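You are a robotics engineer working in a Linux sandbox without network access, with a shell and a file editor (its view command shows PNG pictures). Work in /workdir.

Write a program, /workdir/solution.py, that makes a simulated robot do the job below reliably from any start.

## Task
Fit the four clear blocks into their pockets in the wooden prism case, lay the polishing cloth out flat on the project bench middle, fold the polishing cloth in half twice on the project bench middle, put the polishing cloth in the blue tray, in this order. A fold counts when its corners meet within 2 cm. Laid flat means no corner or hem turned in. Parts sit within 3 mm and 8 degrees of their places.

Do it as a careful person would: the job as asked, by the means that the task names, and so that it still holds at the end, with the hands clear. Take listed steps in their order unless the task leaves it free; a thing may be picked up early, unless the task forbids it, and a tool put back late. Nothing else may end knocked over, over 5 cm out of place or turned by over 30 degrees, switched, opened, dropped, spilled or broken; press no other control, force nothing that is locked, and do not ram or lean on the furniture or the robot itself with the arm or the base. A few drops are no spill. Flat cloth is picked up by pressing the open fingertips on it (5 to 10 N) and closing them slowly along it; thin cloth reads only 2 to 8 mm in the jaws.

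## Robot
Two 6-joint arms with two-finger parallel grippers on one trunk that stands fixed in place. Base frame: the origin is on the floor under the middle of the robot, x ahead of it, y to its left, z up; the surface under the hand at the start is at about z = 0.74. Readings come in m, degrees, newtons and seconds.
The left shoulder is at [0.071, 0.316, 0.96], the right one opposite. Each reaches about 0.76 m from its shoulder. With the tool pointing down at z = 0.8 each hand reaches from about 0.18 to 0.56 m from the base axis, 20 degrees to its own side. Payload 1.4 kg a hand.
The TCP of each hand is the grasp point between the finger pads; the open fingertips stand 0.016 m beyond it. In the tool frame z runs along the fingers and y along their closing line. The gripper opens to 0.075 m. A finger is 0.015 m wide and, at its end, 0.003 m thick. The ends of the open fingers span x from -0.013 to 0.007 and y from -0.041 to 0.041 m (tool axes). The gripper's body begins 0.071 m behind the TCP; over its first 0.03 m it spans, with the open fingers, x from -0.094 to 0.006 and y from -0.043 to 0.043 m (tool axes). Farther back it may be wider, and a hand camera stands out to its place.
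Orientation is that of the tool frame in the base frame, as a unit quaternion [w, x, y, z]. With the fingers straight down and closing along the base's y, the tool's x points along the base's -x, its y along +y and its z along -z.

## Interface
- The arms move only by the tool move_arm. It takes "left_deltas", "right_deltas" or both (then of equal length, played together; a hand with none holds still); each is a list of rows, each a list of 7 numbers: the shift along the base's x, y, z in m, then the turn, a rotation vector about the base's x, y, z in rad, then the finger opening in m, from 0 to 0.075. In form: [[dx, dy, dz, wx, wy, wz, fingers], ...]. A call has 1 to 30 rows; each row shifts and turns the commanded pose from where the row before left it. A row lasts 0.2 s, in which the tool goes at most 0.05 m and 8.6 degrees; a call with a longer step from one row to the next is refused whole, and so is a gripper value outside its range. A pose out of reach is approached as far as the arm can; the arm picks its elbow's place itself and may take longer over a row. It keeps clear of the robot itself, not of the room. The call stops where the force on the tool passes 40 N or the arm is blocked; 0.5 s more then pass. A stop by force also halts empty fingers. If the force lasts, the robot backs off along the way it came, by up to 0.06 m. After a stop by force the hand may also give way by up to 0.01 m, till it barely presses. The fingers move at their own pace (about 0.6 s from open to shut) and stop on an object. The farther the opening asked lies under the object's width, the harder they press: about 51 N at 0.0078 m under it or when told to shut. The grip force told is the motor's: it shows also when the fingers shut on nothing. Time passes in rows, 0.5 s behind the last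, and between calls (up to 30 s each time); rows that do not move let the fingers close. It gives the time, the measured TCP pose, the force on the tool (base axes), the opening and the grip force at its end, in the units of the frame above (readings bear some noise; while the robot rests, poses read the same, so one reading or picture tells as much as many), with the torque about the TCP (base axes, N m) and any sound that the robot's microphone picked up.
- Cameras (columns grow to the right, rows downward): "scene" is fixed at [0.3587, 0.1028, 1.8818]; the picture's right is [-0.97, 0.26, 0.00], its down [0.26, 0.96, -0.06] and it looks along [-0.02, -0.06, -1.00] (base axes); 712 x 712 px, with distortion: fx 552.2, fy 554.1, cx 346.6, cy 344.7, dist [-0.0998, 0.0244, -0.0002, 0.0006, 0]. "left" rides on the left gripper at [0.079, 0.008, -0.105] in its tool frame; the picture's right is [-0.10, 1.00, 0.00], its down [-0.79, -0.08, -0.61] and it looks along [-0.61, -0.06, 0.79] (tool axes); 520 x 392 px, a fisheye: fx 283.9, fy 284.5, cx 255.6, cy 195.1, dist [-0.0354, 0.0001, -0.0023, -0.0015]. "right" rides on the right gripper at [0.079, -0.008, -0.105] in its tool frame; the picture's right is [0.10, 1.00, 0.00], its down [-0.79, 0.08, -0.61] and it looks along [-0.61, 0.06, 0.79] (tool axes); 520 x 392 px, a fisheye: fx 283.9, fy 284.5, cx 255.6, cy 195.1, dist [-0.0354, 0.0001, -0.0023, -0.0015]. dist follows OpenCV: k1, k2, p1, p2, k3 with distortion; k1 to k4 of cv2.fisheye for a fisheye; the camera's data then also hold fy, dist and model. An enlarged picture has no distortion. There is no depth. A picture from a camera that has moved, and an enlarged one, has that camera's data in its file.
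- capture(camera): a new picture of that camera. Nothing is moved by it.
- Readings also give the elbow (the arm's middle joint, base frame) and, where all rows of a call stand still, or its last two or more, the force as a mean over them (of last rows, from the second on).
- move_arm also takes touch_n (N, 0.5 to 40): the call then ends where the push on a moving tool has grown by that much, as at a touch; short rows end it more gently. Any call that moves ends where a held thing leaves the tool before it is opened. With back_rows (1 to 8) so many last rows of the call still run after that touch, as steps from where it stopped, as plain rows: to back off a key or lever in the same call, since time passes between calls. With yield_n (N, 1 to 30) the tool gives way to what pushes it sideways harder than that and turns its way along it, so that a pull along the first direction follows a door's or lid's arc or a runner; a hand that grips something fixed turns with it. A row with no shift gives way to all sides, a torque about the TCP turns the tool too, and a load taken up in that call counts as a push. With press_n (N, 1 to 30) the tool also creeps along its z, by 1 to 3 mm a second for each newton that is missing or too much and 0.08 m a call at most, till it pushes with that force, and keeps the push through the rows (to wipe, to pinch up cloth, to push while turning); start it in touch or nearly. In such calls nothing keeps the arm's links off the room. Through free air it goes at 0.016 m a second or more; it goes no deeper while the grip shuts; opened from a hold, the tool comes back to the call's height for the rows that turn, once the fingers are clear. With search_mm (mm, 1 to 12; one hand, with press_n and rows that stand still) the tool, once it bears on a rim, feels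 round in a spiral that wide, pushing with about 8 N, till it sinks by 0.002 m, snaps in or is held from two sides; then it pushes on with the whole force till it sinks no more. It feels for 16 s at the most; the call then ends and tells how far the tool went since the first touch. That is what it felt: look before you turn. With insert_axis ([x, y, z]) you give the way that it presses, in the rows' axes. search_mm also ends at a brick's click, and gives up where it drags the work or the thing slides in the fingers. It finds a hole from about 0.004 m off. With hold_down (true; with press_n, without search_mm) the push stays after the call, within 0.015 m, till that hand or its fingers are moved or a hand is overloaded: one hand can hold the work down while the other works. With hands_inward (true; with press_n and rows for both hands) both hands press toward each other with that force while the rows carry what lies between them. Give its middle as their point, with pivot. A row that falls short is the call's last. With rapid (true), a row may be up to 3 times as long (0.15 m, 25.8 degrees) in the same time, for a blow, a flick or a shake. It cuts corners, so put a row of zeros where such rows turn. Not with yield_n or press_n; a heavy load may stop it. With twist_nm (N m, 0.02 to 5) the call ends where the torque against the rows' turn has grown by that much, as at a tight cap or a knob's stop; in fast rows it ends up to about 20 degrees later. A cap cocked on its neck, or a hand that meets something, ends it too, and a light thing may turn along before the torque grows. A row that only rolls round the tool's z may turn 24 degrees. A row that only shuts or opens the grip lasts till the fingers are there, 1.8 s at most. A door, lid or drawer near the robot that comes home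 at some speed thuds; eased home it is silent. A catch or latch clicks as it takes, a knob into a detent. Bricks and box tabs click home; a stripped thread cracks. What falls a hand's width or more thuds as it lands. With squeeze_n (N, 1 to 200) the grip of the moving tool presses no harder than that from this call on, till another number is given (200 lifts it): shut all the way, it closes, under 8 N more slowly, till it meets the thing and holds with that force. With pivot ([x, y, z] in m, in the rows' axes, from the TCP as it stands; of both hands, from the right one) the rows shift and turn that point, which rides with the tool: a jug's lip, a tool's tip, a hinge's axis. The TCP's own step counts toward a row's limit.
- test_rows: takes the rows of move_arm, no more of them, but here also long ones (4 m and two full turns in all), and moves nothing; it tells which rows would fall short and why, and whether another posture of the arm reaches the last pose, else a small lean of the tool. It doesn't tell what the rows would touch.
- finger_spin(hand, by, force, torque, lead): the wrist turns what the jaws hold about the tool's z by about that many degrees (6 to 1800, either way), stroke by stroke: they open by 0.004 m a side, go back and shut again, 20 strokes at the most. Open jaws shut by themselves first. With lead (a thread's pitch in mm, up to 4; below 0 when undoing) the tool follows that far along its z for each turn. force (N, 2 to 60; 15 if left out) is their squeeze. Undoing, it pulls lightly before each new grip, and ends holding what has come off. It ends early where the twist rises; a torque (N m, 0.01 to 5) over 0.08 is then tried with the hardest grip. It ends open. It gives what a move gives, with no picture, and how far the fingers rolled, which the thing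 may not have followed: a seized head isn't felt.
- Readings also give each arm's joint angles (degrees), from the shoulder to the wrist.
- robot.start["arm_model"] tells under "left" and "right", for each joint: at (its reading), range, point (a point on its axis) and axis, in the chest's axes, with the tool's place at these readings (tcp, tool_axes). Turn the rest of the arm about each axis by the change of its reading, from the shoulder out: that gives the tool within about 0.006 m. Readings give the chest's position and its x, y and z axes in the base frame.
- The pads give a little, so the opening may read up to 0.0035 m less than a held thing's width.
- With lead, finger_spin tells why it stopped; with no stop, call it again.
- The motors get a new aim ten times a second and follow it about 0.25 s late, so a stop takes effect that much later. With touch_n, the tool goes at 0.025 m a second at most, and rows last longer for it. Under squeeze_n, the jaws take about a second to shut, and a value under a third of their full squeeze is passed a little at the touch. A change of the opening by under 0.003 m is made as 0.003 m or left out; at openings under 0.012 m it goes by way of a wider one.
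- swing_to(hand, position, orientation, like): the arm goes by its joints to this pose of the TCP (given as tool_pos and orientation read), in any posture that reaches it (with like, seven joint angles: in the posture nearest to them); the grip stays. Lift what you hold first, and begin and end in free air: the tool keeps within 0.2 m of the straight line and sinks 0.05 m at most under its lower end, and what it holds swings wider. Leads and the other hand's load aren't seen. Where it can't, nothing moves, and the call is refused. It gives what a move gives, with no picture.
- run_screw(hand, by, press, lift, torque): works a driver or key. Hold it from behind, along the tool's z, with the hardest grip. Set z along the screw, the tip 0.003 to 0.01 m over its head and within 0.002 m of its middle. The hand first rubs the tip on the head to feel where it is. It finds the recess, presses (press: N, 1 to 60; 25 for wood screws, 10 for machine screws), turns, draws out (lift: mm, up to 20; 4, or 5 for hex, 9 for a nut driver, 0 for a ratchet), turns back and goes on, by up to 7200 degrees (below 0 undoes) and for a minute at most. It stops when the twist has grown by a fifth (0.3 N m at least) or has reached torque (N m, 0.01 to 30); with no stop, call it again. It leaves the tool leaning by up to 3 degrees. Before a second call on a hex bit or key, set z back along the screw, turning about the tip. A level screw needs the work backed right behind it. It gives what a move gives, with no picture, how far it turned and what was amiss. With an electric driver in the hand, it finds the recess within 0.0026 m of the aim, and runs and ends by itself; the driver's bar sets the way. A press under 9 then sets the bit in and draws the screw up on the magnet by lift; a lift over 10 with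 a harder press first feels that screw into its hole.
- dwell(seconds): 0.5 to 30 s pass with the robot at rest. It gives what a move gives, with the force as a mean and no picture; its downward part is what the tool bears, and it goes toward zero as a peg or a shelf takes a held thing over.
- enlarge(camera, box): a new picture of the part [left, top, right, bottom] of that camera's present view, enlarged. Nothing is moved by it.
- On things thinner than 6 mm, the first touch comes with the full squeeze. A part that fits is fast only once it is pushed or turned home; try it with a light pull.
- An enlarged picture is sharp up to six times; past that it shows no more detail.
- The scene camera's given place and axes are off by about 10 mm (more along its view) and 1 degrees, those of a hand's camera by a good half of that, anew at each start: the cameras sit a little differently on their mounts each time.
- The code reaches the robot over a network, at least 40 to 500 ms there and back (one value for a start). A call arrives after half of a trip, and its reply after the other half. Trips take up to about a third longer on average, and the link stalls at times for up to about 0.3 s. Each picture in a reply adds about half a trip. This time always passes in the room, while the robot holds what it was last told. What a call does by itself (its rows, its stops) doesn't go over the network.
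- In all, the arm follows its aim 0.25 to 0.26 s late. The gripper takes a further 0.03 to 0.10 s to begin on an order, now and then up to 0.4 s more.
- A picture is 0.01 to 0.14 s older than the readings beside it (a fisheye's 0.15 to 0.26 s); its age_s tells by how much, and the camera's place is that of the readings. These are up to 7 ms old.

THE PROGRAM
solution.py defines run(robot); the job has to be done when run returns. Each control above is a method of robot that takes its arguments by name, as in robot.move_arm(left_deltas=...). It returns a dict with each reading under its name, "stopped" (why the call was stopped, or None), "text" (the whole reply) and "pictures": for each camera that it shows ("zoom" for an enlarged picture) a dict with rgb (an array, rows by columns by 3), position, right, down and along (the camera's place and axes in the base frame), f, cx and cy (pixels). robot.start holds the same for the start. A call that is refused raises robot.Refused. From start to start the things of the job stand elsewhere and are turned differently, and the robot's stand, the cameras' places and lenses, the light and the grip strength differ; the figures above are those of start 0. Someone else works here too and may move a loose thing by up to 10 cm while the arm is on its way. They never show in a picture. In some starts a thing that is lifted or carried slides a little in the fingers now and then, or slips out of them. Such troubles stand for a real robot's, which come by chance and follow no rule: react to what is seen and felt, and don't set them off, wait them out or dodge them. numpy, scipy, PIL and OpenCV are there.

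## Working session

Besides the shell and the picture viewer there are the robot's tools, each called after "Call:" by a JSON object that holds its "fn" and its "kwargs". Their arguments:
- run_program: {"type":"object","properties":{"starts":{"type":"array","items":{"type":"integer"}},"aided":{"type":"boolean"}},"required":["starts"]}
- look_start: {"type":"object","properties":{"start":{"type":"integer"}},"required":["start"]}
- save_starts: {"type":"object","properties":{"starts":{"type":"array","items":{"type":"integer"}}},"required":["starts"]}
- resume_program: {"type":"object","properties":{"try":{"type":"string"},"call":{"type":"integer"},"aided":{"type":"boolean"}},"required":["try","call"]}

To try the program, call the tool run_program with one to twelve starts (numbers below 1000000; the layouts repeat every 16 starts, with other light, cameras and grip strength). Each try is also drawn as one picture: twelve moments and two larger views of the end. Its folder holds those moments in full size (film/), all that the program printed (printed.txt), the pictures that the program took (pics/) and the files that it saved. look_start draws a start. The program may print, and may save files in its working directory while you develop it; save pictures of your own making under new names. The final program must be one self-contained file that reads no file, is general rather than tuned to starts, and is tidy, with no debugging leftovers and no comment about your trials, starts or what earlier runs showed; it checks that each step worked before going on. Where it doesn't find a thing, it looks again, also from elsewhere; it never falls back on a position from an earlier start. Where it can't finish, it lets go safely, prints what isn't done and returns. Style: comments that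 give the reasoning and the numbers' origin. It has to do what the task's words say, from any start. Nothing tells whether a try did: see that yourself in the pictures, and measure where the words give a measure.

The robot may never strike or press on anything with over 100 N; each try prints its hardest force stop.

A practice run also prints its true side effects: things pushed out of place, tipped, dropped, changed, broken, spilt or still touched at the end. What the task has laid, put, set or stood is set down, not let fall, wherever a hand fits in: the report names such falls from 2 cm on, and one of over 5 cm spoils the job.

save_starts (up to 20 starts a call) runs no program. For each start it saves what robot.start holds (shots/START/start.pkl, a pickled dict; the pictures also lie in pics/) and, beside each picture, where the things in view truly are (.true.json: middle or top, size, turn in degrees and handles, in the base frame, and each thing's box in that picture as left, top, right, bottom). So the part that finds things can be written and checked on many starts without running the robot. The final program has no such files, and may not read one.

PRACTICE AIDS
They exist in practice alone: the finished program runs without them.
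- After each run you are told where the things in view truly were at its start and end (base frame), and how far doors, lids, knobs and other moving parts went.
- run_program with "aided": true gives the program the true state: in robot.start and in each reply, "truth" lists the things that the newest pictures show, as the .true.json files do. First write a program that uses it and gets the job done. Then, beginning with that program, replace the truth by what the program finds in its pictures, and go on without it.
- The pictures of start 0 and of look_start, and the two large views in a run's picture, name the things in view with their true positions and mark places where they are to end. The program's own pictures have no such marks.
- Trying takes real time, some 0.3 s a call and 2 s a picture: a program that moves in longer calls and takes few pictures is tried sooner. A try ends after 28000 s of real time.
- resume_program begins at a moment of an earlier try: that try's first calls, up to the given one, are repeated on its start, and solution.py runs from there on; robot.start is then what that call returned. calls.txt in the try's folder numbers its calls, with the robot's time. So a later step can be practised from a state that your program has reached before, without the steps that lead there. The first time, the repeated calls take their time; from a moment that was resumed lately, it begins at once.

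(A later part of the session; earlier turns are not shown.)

```bash
cd /workdir && cat src/l_clothjob.py
```

```text
# ---------------------------------------------------------------------------
# The cloth: laying it out, folding it, and putting it away
# ---------------------------------------------------------------------------

NEARLY_OPEN = 0.72
ROUNDS = 13
SQUARE = np.array([[1, 1, 0], [-1, 1, 0], [-1, -1, 0], [1, -1, 0]]) * SIDE / 2

# How the hands take the line to be folded: how far from its ends, with what opening and push,
# and between which readings the jaws hold all plies.
Pinch = namedtuple("Pinch", "inset span force least most")
ONE_PLY = Pinch(0.012, 0.043, 10.0, 0.0007, OPEN)
TWO_PLIES = Pinch(0.016, 0.054, 15.0, 0.00205, 0.0052)

# How the folded cloth is laid: where its middle is to be, the crease's heading, to which side of that the hands
# draw it (1: left), how far their wrists are tipped that way, and over what distance they come down.
Lay = namedtuple("Lay", "middle heading way roll run")


class ClothJob(ClothHands):
    def __init__(self, place):
        super().__init__(place)
        self.left, self.right = self.rig.hands
        self.lane = None        # where the cloth's middle is to be while it is being laid out
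        self.tray_moved = np.zeros(3)
        self.surround = None
        self.let_go_at = []     # (place, worth as a corner) where the hands last held the cloth
        self.trail = None       # the direction in which it trailed from there
        self.hems = []          # for each hem by which it was hung while nearly open, whether that was the near one

    def look(self):
        """How the cloth lies, by an enlarged picture with the arms out of the way."""
        for board_in_view in (False, False, True):
            self.place.park(board_in_view)
            plan = self.place.bench_map(self.rig.look())
            for blob in blobs_in(ndimage.binary_opening(plan.logs[..., 0] - plan.logs[..., 1] > CLOTH_RED, iterations=3), 0.004, plan.step)[:1]:
                surround = (hull_of(plan.xy[blob])[:, None] + arc(0.035, 0, 315, 7)).reshape(-1, 2)
                self.surround = at_height(surround, BENCH_Z)
                lie = Lie(self.rig.look(None, self.surround), surround.min(0) - 0.015, surround.max(0) + 0.015, plan.bare[0] - plan.bare[1])
                self.rig.robot.note('lie', tag=self.tag, low=surround.min(0), high=surround.max(0)); truth_log(self.rig, self.tag, lie)
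                return lie
        raise Trouble("the cloth can't be seen")

    def still_lies(self, lie):
        """Someone may have moved the cloth while the hands were on their way."""
        area = lie.strayed(self.rig.look(None, self.surround)); log('   strayed', round(area * 1e6))
        return area < 0.0004

    def find_tray(self):
        for board_in_view in (False, True):
            self.place.park(board_in_view)
            found = self.place.find(TRAY)
            if found:
                return self.place.enter(TRAY, found[0])
        raise Trouble("the tray can't be seen")

    def slide_tray(self, shift):
        """Takes the tray by the middle of its right wall and slides it along the bench; says whether it came along."""
        rig, hand, T = self.rig, self.right, self.find_tray()
        yaw = wrap(yaw_of(T), math.pi / 2)
        wall = T[:3, 3] + along(yaw - math.pi / 2) * (TRAY_SIDE / 2 - 0.002) + 0.011 * EZ
        self.facing_play = 3 * DEG
        self.hover(self.poses_for({hand: Goal(wall, yaw)})[1], 0.035)
        if fit_shape(TRAY, T, [rig.look()], (0.004,), LEVEL * 1e-4)[1] < 0.2:
            log('   tray gone')  #dev
            return False        # someone has moved it meanwhile
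        self.lead({hand: Goal(wall, yaw)}, speed=0.08)
        rig.set_grip(hand, 0, rows=5)
        log('   tray grip', hand.opening, hand.force)  #dev
        held, start = 0.001 < hand.opening < 0.008, hand.at[:3, 3]      # its wall reads 2.7 mm
        if held:
            self.lead({hand: Goal(wall + shift, yaw)}, speed=0.1)
            self.tray_moved += (hand.at[:3, 3] - start) * vec(1, 1, 0)
        rig.set_grip(hand, 0.035, rows=3)
        self.lead({hand: goal_of(raised(hand.aim, 0.07))._replace(lean=None)})
        return held and np.linalg.norm((self.find_tray()[:3, 3] - T[:3, 3] - shift)[:2]) < 0.02

    def make_room(self):
        """Chooses a lane for laying out. The bench's middle is to the robot's left, so the lane is as far to the
        right of it as the right arm's reach demands. The tray is slid aside if it is in the way."""
        room = self.room
        self.place.survey()
        room.things.pop("cloth", None)
        rim = at_height(round_the_rim(SQUARE[:, :2] * 1.06, 0.02)[0], 0.005)
        # The hands can't begin to lay the cloth down nearer than 0.215 m, and must draw it out by some centimetres.
        x, middle = max(0.26, room.front + 0.025) + SIDE / 2, room.left - 0.59

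        def fault(lane):
            reach = np.linalg.norm((lane + SQUARE[3] - self.right.shoulder)[:2])
            return (((lane[1] - middle) / 0.06) ** 2 + (max(0, reach - 0.59) / 0.02) ** 2
                    + 8 * (1 - room.clearance(lane + rim, ("tray",), bench=False) / 0.03) ** 2)

        self.lane = min((vec(x, middle + aside, BENCH_Z) for aside in np.arange(-0.11, 0.045, 0.005)), key=fault)
        for _ in range(3):
            tray = apply(self.place.pose_of(TRAY), at_height(round_the_rim(TRAY.outline, 0.01)[0], 0.01))
            # Cloth that is pinched off its corners hangs out by up to 7 cm. The bench is 1.19 m long.
            shift = max(self.lane[1] - SIDE / 2 - 0.08 - tray[:, 1].max(), room.left - 1.18 - tray[:, 1].min()) * EY
            while shift[1] < 0 and min(room.clearance(tray + shift * share, ("tray",), bench=False) for share in (0.3, 0.65, 1)) < 0.004:
                shift[1] += 0.01
            log('lane', self.lane[:2], 'middle', room.left - 0.59, 'shift', shift, list(room.things))  #dev
            if shift[1] > -0.02 or self.slide_tray(shift):
                return

    def tray_back(self):
        for _ in range(3):
            if np.linalg.norm(self.tray_moved) > 0.015:
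                self.slide_tray(-self.tray_moved)
        if np.linalg.norm(self.tray_moved) > 0.04:
            raise Trouble("the tray can't be slid back")

    # Laying out. Hung from two points and drawn over the bench, a cloth trails its true corners last,
    # and they lie open. Hung from two neighbouring corners, it comes down flat.

    def choose_tips(self, lie):
        """The two tips that are likeliest to be neighbouring corners: their worth, the facing across
        the line between them, and the poses for pinching them."""
        rated = []
        for tip in lie.tips():
            held = [worth for place, worth in self.let_go_at if np.linalg.norm(place - tip.place) < 0.07 and lie.share < 0.85]
            worth = min([tip.clean] + held)
            score = 2 * worth - sum(np.linalg.norm(place - tip.place) < 0.03 for place in self.missed)
            if self.trail is not None and lie.share < 0.7:
                behind = lie.rim @ self.trail
                score += 0.8 * ((tip.place @ self.trail - behind.min()) / np.ptp(behind)) ** 2
            rated.append((tip.place, worth, score, bool(held) and worth < 0.3))
        options = []
        for (a, worth_a, score_a, stale_a), (b, worth_b, score_b, stale_b) in itertools.permutations(rated, 2):
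            distance, facing = np.linalg.norm(b - a), wrap(heading(b - a) - math.pi / 2)
            if 0.15 < distance < 0.43 and abs(facing) < 105 * DEG:
                score = score_a + score_b - 3 * (stale_a and stale_b and lie.share < 0.7) + 2 * math.exp(-((distance - SIDE) / 0.1) ** 2)
                if lie.share > 0.3:     # a hem is straight, and the hands lay best going away from the robot
                    score += math.exp(-(lie.bulge(a, b) / 0.03) ** 2) - 3 * ((lie.middle - a) @ along(facing)[:2] > 0)
                options.append((score, (a, b), (worth_a, worth_b), facing))
        best = (-5,)
        self.facing_play = 30 * DEG
        for score, places, worths, facing in sorted(options, key=lambda option: -option[0]):
            if score < best[0]:
                break
            grips = {hand: self.grip_for(hand, lie, place, facing) for hand, place in zip((self.right, self.left), places)}
            score -= 0.2 * sum(strain for strain, _ in grips.values())
            poses = {hand: T for hand, (_, T) in grips.items()}
            if score > best[0] and space_between(*(hand.bulk(T) for hand, T in poses.items())) > 0.015:
                best = (score, dict(zip(grips, worths)), facing, poses)
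        log(' tips', [(r[0].round(3).tolist(), round(r[1], 2), round(r[2], 2), r[3]) for r in rated])
        if len(best) == 1:
            raise Trouble("no two corners of the cloth can be reached")
        log(' pair', round(best[0], 2), [fingertip(T)[:2] for T in best[3].values()], round(best[2] / DEG))
        return best[1:]

    def choose_hem(self, lie, corners):
        """Of a cloth that is nearly open, the near or the far hem, whichever has the better corners.
        Gives their worth, the facing across the hem, and the poses for pinching them."""
        self.facing_play, options = 15 * DEG, []
        for a, b in itertools.permutations(corners, 2):
            facing = wrap(heading(b - a) - math.pi / 2)
            if np.linalg.norm(b - a) < 1.1 * SIDE and abs(facing) < 50 * DEG:
                grips = {hand: self.grip_for(hand, lie, lie.rim_from(place)[0], facing) for hand, place in zip((self.right, self.left), (a, b))}
                # With both fingertips on the cloth, a pinch is 31 mm from a corner that is sound.
                flaws = vec(*(np.linalg.norm(fingertip(T)[:2] - place) - 0.031 for (_, T), place in zip(grips.values(), (a, b))))
                # The corners that trail come to lie open, so the hems take turns. The near one is best taken last:
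                # its pinches leave it a little short, as the inner ply of the second fold should be.
                near = (a + b)[0] / 2 < lie.middle[0]
                cost = (flaws.max() + flaws.sum() + 0.002 * sum(strain for strain, _ in grips.values())
                        + 0.02 * self.hems.count(near) + 0.02 * (self.hems[-1:] == [near]) - 0.01 * near)
                options.append((cost, {hand: float(flaw < 0.012) for hand, flaw in zip(grips, flaws)}, facing, {hand: T for hand, (_, T) in grips.items()}))
                log('  hem', ((a + b) / 2).round(2), (flaws * 1e3).round(), round(cost, 3))  #dev
        return min(options, key=lambda option: option[0])[1:]

    def hang(self, lie, worths, facing, poses):
        """Lifts the cloth by two pinches, stretches it, and draws it out along the lane."""
        self.rig.robot.note('pair', G=list(poses.values()))
        hands, tips = list(poses), {hand: fingertip(T) for hand, T in poses.items()}
        self.hover(poses)
        if not self.still_lies(lie):
            return
        if not self.pinch(poses):
            self.missed += [tips[hand][:2] for hand in hands if not self.holds(hand)]
            self.undo_pinch({hand: np.zeros(3) for hand in hands}); log(' missed')
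            return
        # A pinched hem that is turned over stays turned in, so the hands draw the cloth the way it leaves them.
        # A heap is drawn toward the robot, which leaves its true corners where they are best taken next.
        way = 1 if lie.share > 0.3 and (lie.middle - tips[self.right][:2]) @ along(facing)[:2] < 0 else -1
        last = self.lane[0] + SIDE / 2 - 0.005 if way > 0 else max(0.255, self.room.front + 0.04)
        first = last - way * 0.385
        twist = {hand: wrap(stance_of(T)[0] - facing) for hand, T in poses.items()}
        # It is the cloth that is to come down on the lane, wherever the pinches are in it.
        aside = ((tips[self.left] + tips[self.right])[:2] / 2 - lie.middle) @ along(facing + math.pi / 2)[:2]
        y = self.lane[1] + np.clip(aside, -0.035, 0.05) * (lie.share > NEARLY_OPEN)

        def station(x, z, span):
            return {hand: Goal(vec(x, y + hand.sign * span / 2, BENCH_Z + z), twist[hand]) for hand in hands}

        span = np.linalg.norm(tips[self.left] - tips[self.right]) - PINCH_SPAN
        inward = along(facing + math.pi / 2) * PINCH_SPAN / 2
        self.lead({hand: Goal(tips[hand] + 0.09 * EZ - 0.04 * way * along(facing) - hand.sign * inward, facing + twist[hand]) for hand in hands},
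                  station(first + 0.11 * way, 0.37, span), speed=0.16)
        span = self.stretch(span)
        # The cloth hangs 0.29 to 0.33 m long, and up to 7 cm less under a pinch that is not at a corner.
        # Its lower hem must meet the bench at a shallow slant, or it is tucked under.
        low = station(first + 0.16 * way, 0.265, span) if min(worths.values()) > 0.5 else station(first + 0.21 * way, 0.215, span)
        end = station(last, 0.006, min(span, SIDE - 0.03))
        if not self.lead(station(first, 0.345, span), station(first, 0.315, span), low, station(last - 0.02 * way, 0.02, min(span, SIDE - 0.03)), end):
            self.lead(end)
        log(' laid', way, round(span, 3), [hand.opening for hand in hands], list(worths.values()))
        self.let_go_at = [(fingertip(hand.at)[:2], worths[hand]) for hand in hands]
        self.trail, self.missed = vec(-way, 0), []
        self.hems = self.hems + [way < 0] if lie.share > NEARLY_OPEN else []
        self.undo_pinch({hand: EY * hand.sign * (span < SIDE - 0.04) for hand in hands})

    def iron(self, lie, corner):
        """Smooths out a corner that is curled: the jaws open on the cloth, so that one finger pins it
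        while the other wipes outward. Says whether a hand could reach."""
        foot = lie.rim_from(corner)[0]
        short = np.linalg.norm(corner - foot)
        outward = unit(at_height([corner - foot + 0.012 * unit(corner - lie.middle)], 0)[0])
        tip = at_height([foot], BENCH_Z)[0] - outward * np.clip(short + 0.008, 0.03, 0.04)
        strain, hand, T = self.across([tip, tip + outward * 0.035], outward)
        log(' iron', hand.side, round(strain, 1), corner.round(2), round(short * 1e3))  #dev
        if strain > 12 or self.room.clearance(at_height([corner], BENCH_Z + 0.004) + outward * 0.025, bench=False) < 0.012:
            return False
        self.rig.robot.note('pair', G=[T])  #dev
        self.stroke(hand, T, outward, (0.014, OPEN), 7)
        return True

    def lay_out(self):
        """Gives the cloth's lie once it is flat."""
        ironed = 0
        for attempt in range(ROUNDS):
            self.tag = f'r{attempt}'
            lie = self.look()
            if lie.share < NEARLY_OPEN:
                self.hang(lie, *self.choose_tips(lie))
                continue
            corners = lie.full_square()
            gaps = cdist(corners, lie.rim).min(1)
            log('  gaps', corners.round(2).tolist(), (gaps * 1e3).round(), round(lie.shortfall(corners) * 1e3))
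            if lie.shortfall(corners) < 0.0105 + 0.0006 * attempt:
                return lie
            if ironed < 2 and 0.009 < gaps.max() < 0.03 and self.iron(lie, corners[gaps.argmax()]):
                ironed += 1
            else:
                ironed = 0
                self.hang(lie, *self.choose_hem(lie, corners))
        raise Trouble("the cloth won't lie flat")

    def centre(self, lie):
        """Draws the flat cloth by its left hem onto the bench's middle, as far as there is room."""
        corners = at_height(lie.full_square(), BENCH_Z)
        middle, rim = corners.mean(0), at_height(lie.rim[::15], BENCH_Z + 0.005)
        want = vec(self.room.front + 0.24, self.room.left - 0.59, BENCH_Z) - middle
        pull = np.sign(want) * np.maximum(0, np.abs(want) - 0.025)
        pull[0] = max(pull[0], 0.41 - middle[0]) * (pull[0] < 0)
        while pull[1] > 0.01 and self.room.clearance(rim + pull, ("tray",), bench=False) < 0.012:
            pull[1] -= 0.005
        log(' centre', want, pull)
        if pull[1] > 0.015:
            right, left = halving_line(corners[:, :2], 90 * DEG)
            facing = heading(left - right)
            self.shove({self.left: Goal(left - along(facing) * 0.018 + along(facing + math.pi / 2) * np.clip(-pull[0] / pull[1], 0, 0.6) * SIDE / 2,
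                                        facing - math.pi * (facing > 0))}, middle, middle + pull, 0)
            self.tag = 'centred'
            return self.look()
        return lie

    # Folding. The hands pinch both ends of the line to be folded, lift it till the halves hang
    # side by side, and draw these out on the bench.

    def fold_way(self, ends, pinch, lay):
        """The stations from the pinch to the finished fold."""
        middle, angle = (ends[0] + ends[1]) / 2, heading(ends[1] - ends[0])
        span = np.linalg.norm(ends[1] - ends[0]) - 2 * pinch.inset
        onward = along(lay.heading + math.pi / 2) * lay.way
        end = lay.middle + onward * (SIDE / 4 - pinch.span / 2)
        start = end - onward * (lay.run + 0.03)

        def station(point, z, angle, roll):
            return {hand: Goal(point + EZ * z + along(angle) * hand.sign * span / 2, angle, -lay.way * roll) for hand in (self.right, self.left)}

        # The halves hang 0.15 to 0.165 m long.
        return ([station(middle, 0, angle, 0), station(middle, 0.07, angle, lay.roll / 3),
                 station((middle + start) / 2, 0.185, (angle + lay.heading) / 2, lay.roll)]
                + [station(end - onward * back, z, lay.heading, lay.roll)
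                   for back, z in ((lay.run + 0.03, 0.18), (lay.run, 0.158), (0.6 * lay.run, 0.115), (0.02, 0.02), (0, 0.008))])

    def fold(self, lie, direction, pinch, lays, slant=0.0):
        """Folds the cloth along its middle line of about this direction; says whether that was carried out."""
        for _ in range(3):
            right, left = halving_line(lie.quadrangle()[0], direction)
            aside = along(heading(left - right) - math.pi / 2) * slant
            self.facing_play = 8 * DEG
            strain = math.inf
            for lay in lays:
                option = self.steady(self.fold_way((right + aside, left - aside), pinch, lay))
                if option[0] < strain - 2:
                    strain, stations = option
                    chosen = lay  #dev
                if strain < 8:
                    break
            log(' fold', round(strain, 1), chosen, [(round(g.facing / DEG), round(g.lean / DEG)) for g in stations[0].values()])  #dev
            poses = self.poses_for(stations[0])[1]
            self.rig.robot.note('pair', G=list(poses.values()))  #dev
            self.hover(poses, pinch.span)
            if self.still_lies(lie):
                self.pinch(poses, pinch.force)
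                # The right hand has the open edge; at the other end the plies are one piece.
                for shift in (0.005, -0.003, 0.002, -0.005):
                    if self.right.opening > pinch.most:
                        self.shut_anew(self.right, shift)
                fold_log(self.rig, 'up', poses)  #dev
                if self.right.opening > pinch.least and self.holds(self.left):
                    self.lead(*stations[1:4])
                    fold_log(self.rig, 'hang', {h: h.aim for h in poses})  #dev
                    self.lead(*stations[4:])
                    self.let_go(*poses, span=0.026)
                    return True
                self.undo_pinch({hand: np.zeros(3) for hand in poses}, pinch.span)
            lie = self.look()
        return False

    def is_folded(self, lie, length, width):
        """Whether the outline is a rectangle of this size; plies that are out of place show at its edges."""
        corners, flaw = lie.quadrangle()
        return flaw < 0.02 and np.abs(np.sort(side_lengths(corners)) - (width, width, length, length)).max() < 0.022

    def fold_twice(self, lie):
        """Gives the lie of the cloth folded twice, or None if a fold has gone wrong."""
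        y = np.clip(0.11, lie.middle[1] - 0.05, lie.middle[1]) - 0.02
        lays = [Lay(vec(0.42, lie.middle[1], BENCH_Z), 90 * DEG, 1, roll * DEG, 0.24) for roll in (30, 20)]
        if not self.fold(lie, 90 * DEG, ONE_PLY, lays, self.slant):
            return None
        self.tag = 'fold1'  #dev
        lie = self.look()
        if not self.is_folded(lie, SIDE, SIDE / 2):
            return None
        # The hands lay a fold best toward the robot, so the strip is given a quarter turn.
        right, left = halving_line(lie.quadrangle()[0], 90 * DEG)
        middle, facing = (right + left) / 2, heading(left - right)
        self.shove({hand: Goal(middle + along(facing) * hand.sign * 0.115, facing) for hand in (self.right, self.left)},
                   middle, vec(max(0.43, self.room.front + 0.19), y, BENCH_Z), 5 * DEG - facing)
        self.tag = 'turned'  #dev
        lays = [Lay(vec(x, y, BENCH_Z), angle * DEG, 1, roll * DEG, 0.22) for roll in (32, 24) for angle in (100, 90) for x in (0.41, 0.39)]
        if not self.fold(self.look(), 105 * DEG, TWO_PLIES, lays):
            return None
        self.tag = 'fold2'  #dev
        return self.look()

    def feed_top(self, lie, by):
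        """The top ply goes round the others and so falls short at the corners. Like a caterpillar, the
        fingers draw its slack into a pleat and push that out toward the corner."""
        corners = at_height(lie.quadrangle()[0], BENCH_Z + 0.006)
        back, crease = halving_line(corners[:, :2], 190 * DEG)
        outward = unit(back - crease)
        aside = np.cross(outward, EZ)
        tip = corners[np.argmax(corners @ (outward + aside))] - 0.05 * outward - 0.028 * aside
        strain, hand, T = self.across([tip], outward)
        log(' feed', hand.side, round(strain, 1), (stance_of(T) / DEG).round())  #dev
        self.stroke(hand, T, outward, (0.04, 0.04 - by, 0.04), 5)
        self.tag = 'fed'  #dev
        return self.look()

    # Putting away

    def put_away(self, lie):
        """Draws the folded cloth by its last crease over the tray's rim, so that the loose plies trail."""
        toward_crease = 190 * DEG
        for attempt in range(7):
            T = self.find_tray()
            tray, yaw = T[:3, 3], wrap(yaw_of(T), math.pi / 2)
            inward = along(yaw - math.pi / 2)
            beyond = outside_by(TRAY.outline, apply(inverse(T), at_height(lie.rim, BENCH_Z)))
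            log('  beyond', round(beyond.max() * 1e3))  #dev
            if beyond.max() < -0.004:
                return
            back, crease = halving_line(lie.quadrangle()[0], toward_crease)
            askew = wrap(heading(inward) - heading(crease - back))
            if abs(askew) > 22 * DEG and beyond.min() > 0 and attempt < 3:
                middle = (back + crease) / 2
                to = tray - inward * max(0.27, min(0.33, (tray - middle) @ inward))
                self.facing_play = 5 * DEG
                hand, facing = min(itertools.product(self.rig.hands, vec(-135, -90, -45, 0, 45) * DEG), key=lambda option: sum(
                    self.poses_for({option[0]: goal})[0] for goal in (Goal(middle, option[1]), Goal(to, option[1] + askew))))
                self.shove({hand: Goal(middle, facing)}, middle, to, 1.15 * askew)     # it slips by some of the turn
                toward_crease = heading(crease - back) + 0.9 * askew
                self.tag = 'shoved'  #dev
            else:
                self.drag_in(crease + unit(back - crease) * 0.012, heading(crease - back), tray, inward)
                toward_crease = heading(inward)
                self.tag = 'tray'  #dev
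            lie = self.look()
        raise Trouble("the cloth won't go into the tray")

    def drag_in(self, tip, direction, tray, inward):
        """Pinches the crease at `tip`, with one finger beyond it, and leads it to the tray's far side."""
        self.facing_play = 8 * DEG
        inside = (tip - tray) @ inward
        marks = [(out, z) for out, z in ((-0.145, 0.05), (-0.08, 0.05), (0, 0.035)) if out > inside] + [(0.078, 0.02), (0.078, 0.008)]
        tip = tip + EZ * 0.004 * (inside > -TRAY_SIDE / 2)      # the tray's floor
        _, stations = min((self.steady([{hand: Goal(tip, direction + math.pi / 2)}]
                                       + [{hand: Goal(tray + inward * out + EZ * z, heading(inward) + math.pi / 2)} for out, z in marks])
                           for hand in self.rig.hands), key=lambda option: option[0])
        poses = self.poses_for(stations[0])[1]
        self.rig.robot.note('pair', G=list(poses.values()))  #dev
        self.hover(poses, 0.036)
        self.pinch(poses, 10)
        if min(hand.opening for hand in poses) < TWO_PLIES.least:
            self.undo_pinch({hand: np.zeros(3) for hand in poses}, 0.032)
        else:
            self.lead(*stations[1:], speed=0.08)
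            self.let_go(*poses)
```

```bash
cd /workdir && cat src/i_blockjob.py
```

```text
# ---------------------------------------------------------------------------
# Fitting the blocks into the case
# ---------------------------------------------------------------------------

def at_rest(name, T, views):
    """A block that lies within 6 degrees of flat on a face lies flat, on the bench or on the board."""
    normals = np.r_[at_height(BLOCKS[name].normals, 0), [EZ, -EZ]] @ T[:3, :3].T
    lowest = normals[normals[:, 2].argmin()]
    if lowest[2] > -math.cos(6 * DEG):
        return T
    T = pose(turn(np.cross(lowest, -EZ)) @ T[:3, :3], T[:3, 3])
    foot = lowest_of(name, T)
    level = min(BENCH_Z + vec(0, BOARD_HEIGHT), key=lambda z: abs(z - foot - 0.001))
    return fit_shape(BLOCKS[name], raised(T, level - foot), views, (0.002, 0.001, 0.0008), LEVEL)[0]


# The headings, in each block's frame, in which it has a corner or a round side to go first.
LEADS = {"triangle": vec(90, 210, 330) * DEG, "half-round": vec(90, 60, 120, 225, 315) * DEG,
         "oblong": vec(45, 135, 225, 315) * DEG, "round": np.arange(0, 360, 45) * DEG}
DEPTH = CASE.FOAM - CASE.FLOOR


class BlockJob:
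    """The case and the blocks stand on the left, where only the left arm reaches."""

    def __init__(self, place):
        self.place, self.rig, self.room, self.hand = place, place.rig, place.room, place.rig.left
        self.random = np.random.default_rng(0)
        self.loose = {}
        self.case_home = place.pose_of(CASE)[:3, 3]

    # What lies where

    def pocket(self, name):
        """The pose of a block that is seated."""
        return self.place.pose_of(CASE) @ pose(None, (*CASE.POCKETS[name], CASE.FLOOR + BLOCK_HEIGHT / 2))

    def note(self, name, T):
        """Notes where a loose block lies; T is None if that isn't known."""
        CASE.filled.discard(name)
        self.loose.pop(name, None)
        self.room.things.pop(name, None)
        if T is not None:
            self.loose[name], self.room.things[name] = T, (BLOCKS[name], T)

    def note_seated(self, *names):
        """Notes these blocks as seated, and all seated ones as lying where the case is now."""
        CASE.filled.update(names)
        for name in CASE.filled:
            self.loose.pop(name, None)
            self.room.things[name] = BLOCKS[name], self.pocket(name)

    def spots(self, plan):
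        """Where loose blocks seem to lie: small patches that are greener than the bench, and not dark."""
        red, green, _ = plan.logs.transpose(2, 0, 1)
        x, y = plan.xy.transpose(2, 0, 1)
        mask = ((green - red > 0.055) & (green > -0.6) & plan.seen & ~plan.taken
                & (x > self.room.front + 0.002) & (x < self.room.front + 0.53) & (y < self.room.left - 0.015))
        for name in CASE.filled:
            mask &= ~plan.covered(apply(self.pocket(name), at_height(widened(OUTLINES[name], 0.005), 0)))
        spots = []
        for blob in blobs_in(ndimage.binary_opening(mask, iterations=3), 0.00035, plan.step):
            points = plan.xy[blob].astype(np.float32)
            count = int(len(points) * plan.step ** 2 / 0.0029) + 1       # blocks that touch show as one patch
            if count <= 3:
                spots += list(cv2.kmeans(points, count, None, (cv2.TERM_CRITERIA_MAX_ITER, 20, 0), 3, cv2.KMEANS_PP_CENTERS)[2])
        spots = [(np.linalg.norm(spot - self.hand.shoulder[:2]), vec(*spot, plan.z)) for spot in spots]
        return [spot for reach, spot in sorted(spots, key=lambda item: item[0]) if reach < 0.72]

    def close_views(self, spot, radius, distance):
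        """Enlarged views of a spot from two sides."""
        poses = (viewpoints_round(self.room, self.hand, spot, (distance,))
                 or viewpoints_round(self.room, self.hand, spot, (distance + 0.08, distance + 0.16)))
        views = []
        for T in spread_out(self.hand, poses, 2) if poses else []:
            self.place.travel(self.hand, T, OPEN)
            views.append(self.rig.look(self.hand, ball(spot, radius)))
        return views

    def take_stock(self):
        """Finds the loose blocks. Those that still lie where they were need no second look."""
        spots = self.spots(self.place.survey())
        self.note_seated()
        for name, T in list(self.loose.items()):
            others = [spot for spot in spots if np.linalg.norm((spot - T[:3, 3])[:2]) > 0.015]
            if len(others) == len(spots):
                self.note(name, None)
            spots = others
        missing = [name for name in BLOCKS if name not in self.loose and name not in CASE.filled]
        spots = spots[:len(missing) + 1] if missing else []
        log('stock', missing, spots)
        from_above = [self.rig.look(None, ball(spot, 0.09)) for spot in spots]
        seen = []
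        for spot, view in zip(spots, from_above):
            views = [view] + self.close_views(spot, 0.05, 0.24)
            levels = (CASE.FLOOR, CASE.FOAM) if self.room.within("case", spot) > 0 else (0, BOARD_HEIGHT)
            seen.append((views, identify(missing, spot, levels, views, self.random)))
            log(' spot', spot, {n: round(float(s), 2) for n, (s, _) in seen[-1][1].items()})
        shares = np.array([[found[name][0] for name in missing] for _, found in seen]).reshape(len(seen), len(missing))
        for i, j in zip(*linear_sum_assignment(shares, maximize=True)):
            name, (views, found) = missing[j], seen[i]
            T = found[name][1]
            if shares[i, j] > 0.42:
                self.note(name, T if self.room.within("case", T[:3, 3]) > 0 else at_rest(name, T, views))

    def inspect(self, names):
        """Looks from two sides whether these blocks are seated: their tops must be where they belong
        against the case in the same pictures. Gives the names of those that aren't."""
        views = self.close_views(self.place.pose_of(CASE)[:3, 3] + 0.02 * EZ, 0.125, 0.26)
        self.note_seated(*names)
        for i, view in enumerate(views):
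            T, share = sight(view, CASE, self.place.pose_of(CASE), 0.11)
            log('  inspect case', round(share, 2), gap(self.place.pose_of(CASE), T) * S6)
            if i == 0 and share > 0.5:
                self.place.enter(CASE, T)
            view.T = self.place.pose_of(CASE) @ inverse(T) @ view.T
        amiss = []
        for name in names:
            seated = self.pocket(name)
            T, share = fit_shape(BLOCK_TOPS[name], seated, views, (0.004, 0.002, 0.0012, 0.0008), vec(0.001, 0.001, 0.003, 0.05, 0.05, 0.05))
            log('  inspect', name, round(share, 2), gap(seated, T) * S6)
            if share < 0.55 or abs(T[2, 3] - seated[2, 3]) > 0.003 or T[2, 2] < math.cos(7 * DEG):
                amiss.append(name)
                self.note(name, None)
        self.note_seated()
        return amiss

    def refit(self, name, T, view, spreads, strays, axes=np.eye(3)):
        """A block's pose near T in one view, and the share of its edges that were found. The fit keeps
        to `spreads`; where that fails, the block is first sought in the directions `strays`."""
        fit = fit_shape(BLOCKS[name], T, [view], (0.004, 0.003, 0.002, 0.0012, 0.0008), spreads, axes)
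        if fit[1] > 0.65:
            return fit
        stages = stages_for([view], T[:3, 3])
        rough = best_pose(name, T[None, :3, :3], T[None, :3, 3], [view], stages, self.random, strays, axes)[0]
        return max(fit, fit_shape(BLOCKS[name], rough, [view], (0.002, 0.0012, 0.0008), spreads, axes), key=lambda fit: fit[1])

    # Taking and carrying

    def highest_over(self, T):
        """The pose up to 6 cm above T from which the hand can travel, as far as it is in reach."""
        poses = [raised(T, dz) for dz in np.arange(0, 0.061, 0.01)]
        return ([T] + list(itertools.takewhile(self.hand.reaches, poses)))[-1]

    def let_go(self, opening):
        rig, hand = self.rig, self.hand
        rig.set_grip(hand, opening, rows=2)
        clear = shifted(hand.aim, way_out(hand.aim) * 0.04)
        rig.move(hand, clear, self.highest_over(clear), speed=0.1)

    def holds(self, grasp):
        """The pads give, so the opening may read 3.5 mm short of the block."""
        return -0.005 < self.hand.opening - grasp.width < 0.002

    def pick(self, name, move):
        """Takes a block; gives its pose in the tool's frame, or None."""
        rig, hand, block = self.rig, self.hand, self.loose[name]
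        self.note(name, None)
        grasp = block @ move.grasp.tool
        hover = shifted(grasp, way_out(grasp) * 0.04)
        self.place.travel(hand, self.highest_over(hover), move.opening)
        rig.move(hand, hover)
        view = rig.look(hand, ball(block[:3, 3], 0.045))
        seen, share = self.refit(name, block, view, vec(0.003, 0.003, 2e-4, 0.01, 0.01, 0.1), vec(1, 1, 0, 0, 0, 1))
        log(rig.robot.n, 'hover', name, round(share, 2), gap(block, seen) * S6)
        if share < 0.4 or np.linalg.norm(gap(block, seen)[:3]) > 0.008:
            return None         # someone has moved it
        grasp = seen @ move.grasp.tool
        rig.home_in(hand, shifted(grasp, way_out(grasp) * 0.018), grasp)
        log(rig.robot.n, 'down', gap(grasp, hand.at) * S6)
        if np.linalg.norm(gap(grasp, hand.at)[:3]) > 0.006:
            return None
        # The jaws centre the block and turn it square to them; the rest of the error stays.
        miss, y = gap(move.grasp.tool, inverse(seen) @ hand.at), move.grasp.tool[:3, 1]
        held = inverse(nudged(move.grasp.tool, np.r_[miss[:3] - y * (miss[:3] @ y), y * (miss[3:] @ y)]))
        rig.set_grip(hand, move.grasp.width - 0.009, rows=3)
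        log(rig.robot.n, 'gripped', hand.opening, move.grasp.width)
        return held if self.holds(move.grasp) else None

    def carry(self, name, held, goal):
        """Takes a held block up, across and down to its pose `goal`, as low as the things on the way allow."""
        hand, start = self.hand, self.hand.aim
        end = goal @ inverse(held)
        points = np.r_[apply(held, BLOCKS[name].corners), finger_points(hand.opening)]

        def lifted(T, height):
            return raised(T, max(0, height - apply(T, points)[:, 2].min()))

        for height in BENCH_Z + CARRY_HEIGHT + vec(0, 0.012, 0.025, 0.045):
            across = [lifted(T, height) for T in sweep(hand, lifted(start, height), lifted(end, height), 0.13)]
            if all(self.room.clearance(apply(T, points)) > 0.006 and self.room.body_clearance(hand, T) > 0.005 for T in across):
                break
        way = line(start, lifted(start, height), 0.08) + across
        if way[-1][2, 3] > end[2, 3] + 0.001:
            way += line(way[-1], end, 0.08)
        return self.rig.play({hand: eased(start, way)}) is None

    def lay_down(self, name, held, goal):
        """Sets a held block down a little above its goal, so that it isn't pressed into the bench."""
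        return self.carry(name, held, raised(goal, 0.002))

    def set_aside(self, name, held):
        """Lays a held block down on a free spot, the way up that it has in the hand."""
        block = self.hand.aim @ held
        for _, spot in Planner(self.room, self.hand, name).free_spots(block[:3, 3]):
            swing = heading(spot - self.hand.shoulder) - heading(block[:3, 3] - self.hand.shoulder)
            goal = pose(turn(EZ * swing) @ block[:3, :3], spot)
            goal = raised(goal, spot[2] - lowest_of(name, goal))
            if self.hand.reaches(goal @ inverse(held)):
                self.lay_down(name, held, goal)
                return

    # Seating

    def look_at_case(self, name, held):
        """From over the pocket: notes where the case is now, and gives the block's pose in the hand."""
        rig, hand, case = self.rig, self.hand, self.place.pose_of(CASE)
        view = rig.look(hand, ball((hand.at @ held)[:3, 3], 0.05))
        # One view tells depth poorly, so the block is taken to have slid down rather than away.
        seen, share = self.refit(name, hand.at @ held, view, vec(3e-4, 3e-4, 6e-4, 0.04, 0.04, 0.04), vec(0.6, 0.6, 1, 1, 1, 1))
        log(rig.robot.n, 'in hand', round(share, 2), gap(hand.at @ held, seen) * S6)
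        rig.robot.note('fit', name=name, T=seen, what='held')
        if share > 0.45:
            held = inverse(hand.at) @ seen
        view = rig.look(hand)
        outline = np.round(view.project(apply(hand.at @ held, BLOCKS[name].corners * 1.1))).astype(np.int32)
        cv2.fillConvexPoly(view.blind, cv2.convexHull(outline), 1)
        T, share = fit_shape(CASE, case, [view], (0.008, 0.005, 0.003, 0.002, 0.0012), vec(0.02, 0.02, 0.002, 0.005, 0.005, 0.2))
        log(rig.robot.n, 'case', round(share, 2), gap(case, T) * S6)
        if share < 0.5:
            return held, False
        self.place.enter(CASE, T)
        self.note_seated()
        return held, True

    def slide_in(self, name, held, goal, lead):
        """The pockets leave 1 mm of play and the arm is good to 2. So the block comes down tilted and
        4 mm short, with its corner toward `lead` dipping into the pocket, and slides on until the walls
        have guided it home; the light case gives way a little. Says whether the block sank."""
        rig, hand = self.rig, self.hand

        def tool(forward_by, height, tilt=5 * DEG):
            T = pose(turn(np.cross(EZ, lead) * tilt) @ goal[:3, :3], goal[:3, 3])
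            T = raised(T, BENCH_Z + CASE.FOAM + height - lowest_of(name, T))
            return shifted(T, lead * (forward_by + math.sin(tilt) * BLOCK_HEIGHT / 2)) @ inverse(held)

        miss = rig.home_in(hand, tool(-0.004, 0.012), tool(-0.004, 0.002))
        log(rig.robot.n, 'low', gap(tool(-0.004, 0.002), hand.at) * S6)
        steps = [tool(-0.004, -0.007), tool(0.007, -0.01), tool(0.003, -DEPTH - 0.004, 0)]
        rig.move(hand, *(shifted(T, -miss) for T in steps), speed=0.02)
        home = goal @ inverse(held)
        log(rig.robot.n, 'in', gap(home, hand.at) * S6, hand.force, lead)
        if hand.at[2, 3] - home[2, 3] > 0.002:      # it may only be canted: rock it under a light push
            rock = [nudged(raised(hand.aim, -0.006), np.r_[0.004 * along(a), 0.035 * along(a + math.pi / 2) + 0.04 * math.sin(a) * EZ])
                    for a in np.arange(0, 720, 60) * DEG]
            rig.play({hand: rock + [hand.aim] * 2})
            log(rig.robot.n, 'rocked', gap(home, hand.at) * S6, hand.force)
        return hand.at[2, 3] - home[2, 3] < 0.003

    def seat(self, name, move, held):
        """Puts a held block into its pocket; says whether it sank."""
        rig, hand = self.rig, self.hand
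        way_round, tried = inverse(self.pocket(name)) @ move.goal, []
        for _ in range(4):
            over = raised(self.pocket(name) @ way_round, CARRY_HEIGHT - CASE.FLOOR)
            if not self.carry(name, held, over) or not self.holds(move.grasp):
                return False
            held, found = self.look_at_case(name, held)
            goal = self.pocket(name) @ way_round
            drift = self.place.pose_of(CASE)[:3, 3] - self.case_home
            leads = []
            for angle in LEADS[name]:
                lead = goal[:3, :3] @ along(angle)
                tilted = pose(turn(np.cross(EZ, lead) * 5 * DEG) @ goal[:3, :3], goal[:3, 3] + 0.012 * EZ) @ inverse(held)
                slack = spare(hand.joints(tilted))
                if found and slack > 0 and hand.reaches(goal @ inverse(held), margin=0):
                    leads.append((max(0, 1 - slack / (8 * DEG)) + max(0, 1 - self.room.body_clearance(hand, tilted) / 0.01)
                                  + 30 * lead @ drift + tried.count(angle) + 0.4 * (name == "half-round") * (angle != 90 * DEG), angle))
            if not leads:
                break
            tried.append(min(leads)[1])
            if self.slide_in(name, held, goal, goal[:3, :3] @ along(tried[-1])):
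                return self.holds(move.grasp)
        if self.holds(move.grasp):
            self.set_aside(name, held)
        return False

    def draw_case_nearer(self):
        """Where a pocket is at the edge of the arm's reach, draws the case 3 cm toward the shoulder:
        with the shut fingers in an empty pocket, or by a block that is seated."""
        rig, hand, case = self.rig, self.hand, self.place.pose_of(CASE)
        pull = -0.03 * along(heading(case[:3, 3] - hand.shoulder))
        handles = []
        for name in BLOCKS:
            pocket = self.pocket(name)
            # Pulled off its middle, the case also turns.
            turning = 40 * abs(cross2(unit(pull), pocket[:3, 3] - case[:3, 3])) - 20 * unit(pull) @ (pocket[:3, 3] - case[:3, 3])
            if name in CASE.filled:
                planner = Planner(self.room, hand, name)
                handles += [(cost + turning, pocket @ grasp.tool, opening, grasp.width - 0.009, 0.002)
                            for cost, grasp, opening in planner.picks(pocket, [g for g in grasps_for(name) if g.seats])[:1]]
            else:
                for lean in vec(10, 20, 30) * DEG:
                    R = tool_axes(heading(-pull), lean)
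                    T = pose(R, pocket[:3, 3] - 0.009 * EZ - R @ vec(0.0025, 0, TIP))
                    handles.append((pose_cost(self.room, hand, T, 0, ("case",)) + turning, T, 0, 0, 0.012))
        cost, T, opening, grip, slack = min(handles, key=lambda handle: handle[0])
        log('draw case', cost, T[:3, 3])
        if cost < math.inf:
            self.place.travel(hand, self.highest_over(raised(T, 0.04)), opening)
            rig.home_in(hand, raised(T, 0.02), T)
            rig.set_grip(hand, grip, rows=2)
            rig.move(hand, shifted(hand.aim, pull + unit(pull) * slack), speed=0.03)
            rig.move(hand, shifted(hand.aim, -unit(pull) * 0.004))
            self.let_go(opening)
        self.place.survey()
        self.note_seated()

    def hardest_pocket(self):
        """The cost of seating a block in the least handy of the empty pockets."""
        return max(min([cost for cost, _ in Planner(self.room, self.hand, name).seating_grasps(self.pocket(name))], default=math.inf)
                   for name in BLOCKS if name not in CASE.filled)

    def work(self):
        """Goes on until all four blocks are seen to be seated."""
        drawn = 0
        for _ in range(16):
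            if len(CASE.filled) == len(BLOCKS) and not self.inspect(list(BLOCKS)):
                return
            if len(self.loose) + len(CASE.filled) < len(BLOCKS):
                self.take_stock()
            sunk = [name for name, T in self.loose.items() if np.linalg.norm(gap(self.pocket(name), T)[:3]) < 0.004]
            if sunk:
                lying = {name: self.loose[name] for name in sunk}
                for name in self.inspect(sunk):
                    self.note(name, lying[name])
                if len(CASE.filled) == len(BLOCKS):
                    continue
            hardest = self.hardest_pocket()
            log('hardest', hardest)
            if hardest > (1e9 if drawn else 4.2) and drawn < 3:
                drawn += 1
                self.draw_case_nearer()
                continue
            options = [(moves[0], name) for name, T in self.loose.items()
                       for moves in [Planner(self.room, self.hand, name).moves(T, self.pocket(name))] if moves]
            log('options', [(name, round(float(m.cost), 1), m.seats) for m, name in options])
            if not options:
                self.loose.clear()      # look at them anew
                continue
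            # A block that lies on the case is in the others' way.
            move, name = min(options, key=lambda option: option[0].cost - 9 * (self.room.within("case", self.loose[option[1]][:3, 3]) > 0))
            held = self.pick(name, move)
            if held is not None and not move.seats:
                self.lay_down(name, held, move.goal)
            elif held is not None and self.seat(name, move, held):
                self.note_seated(name)
            self.let_go(move.opening if held is None else move.grasp.width + 0.007)
        raise Trouble("these blocks aren't in their pockets: " + ", ".join(BLOCKS.keys() - CASE.filled))
```

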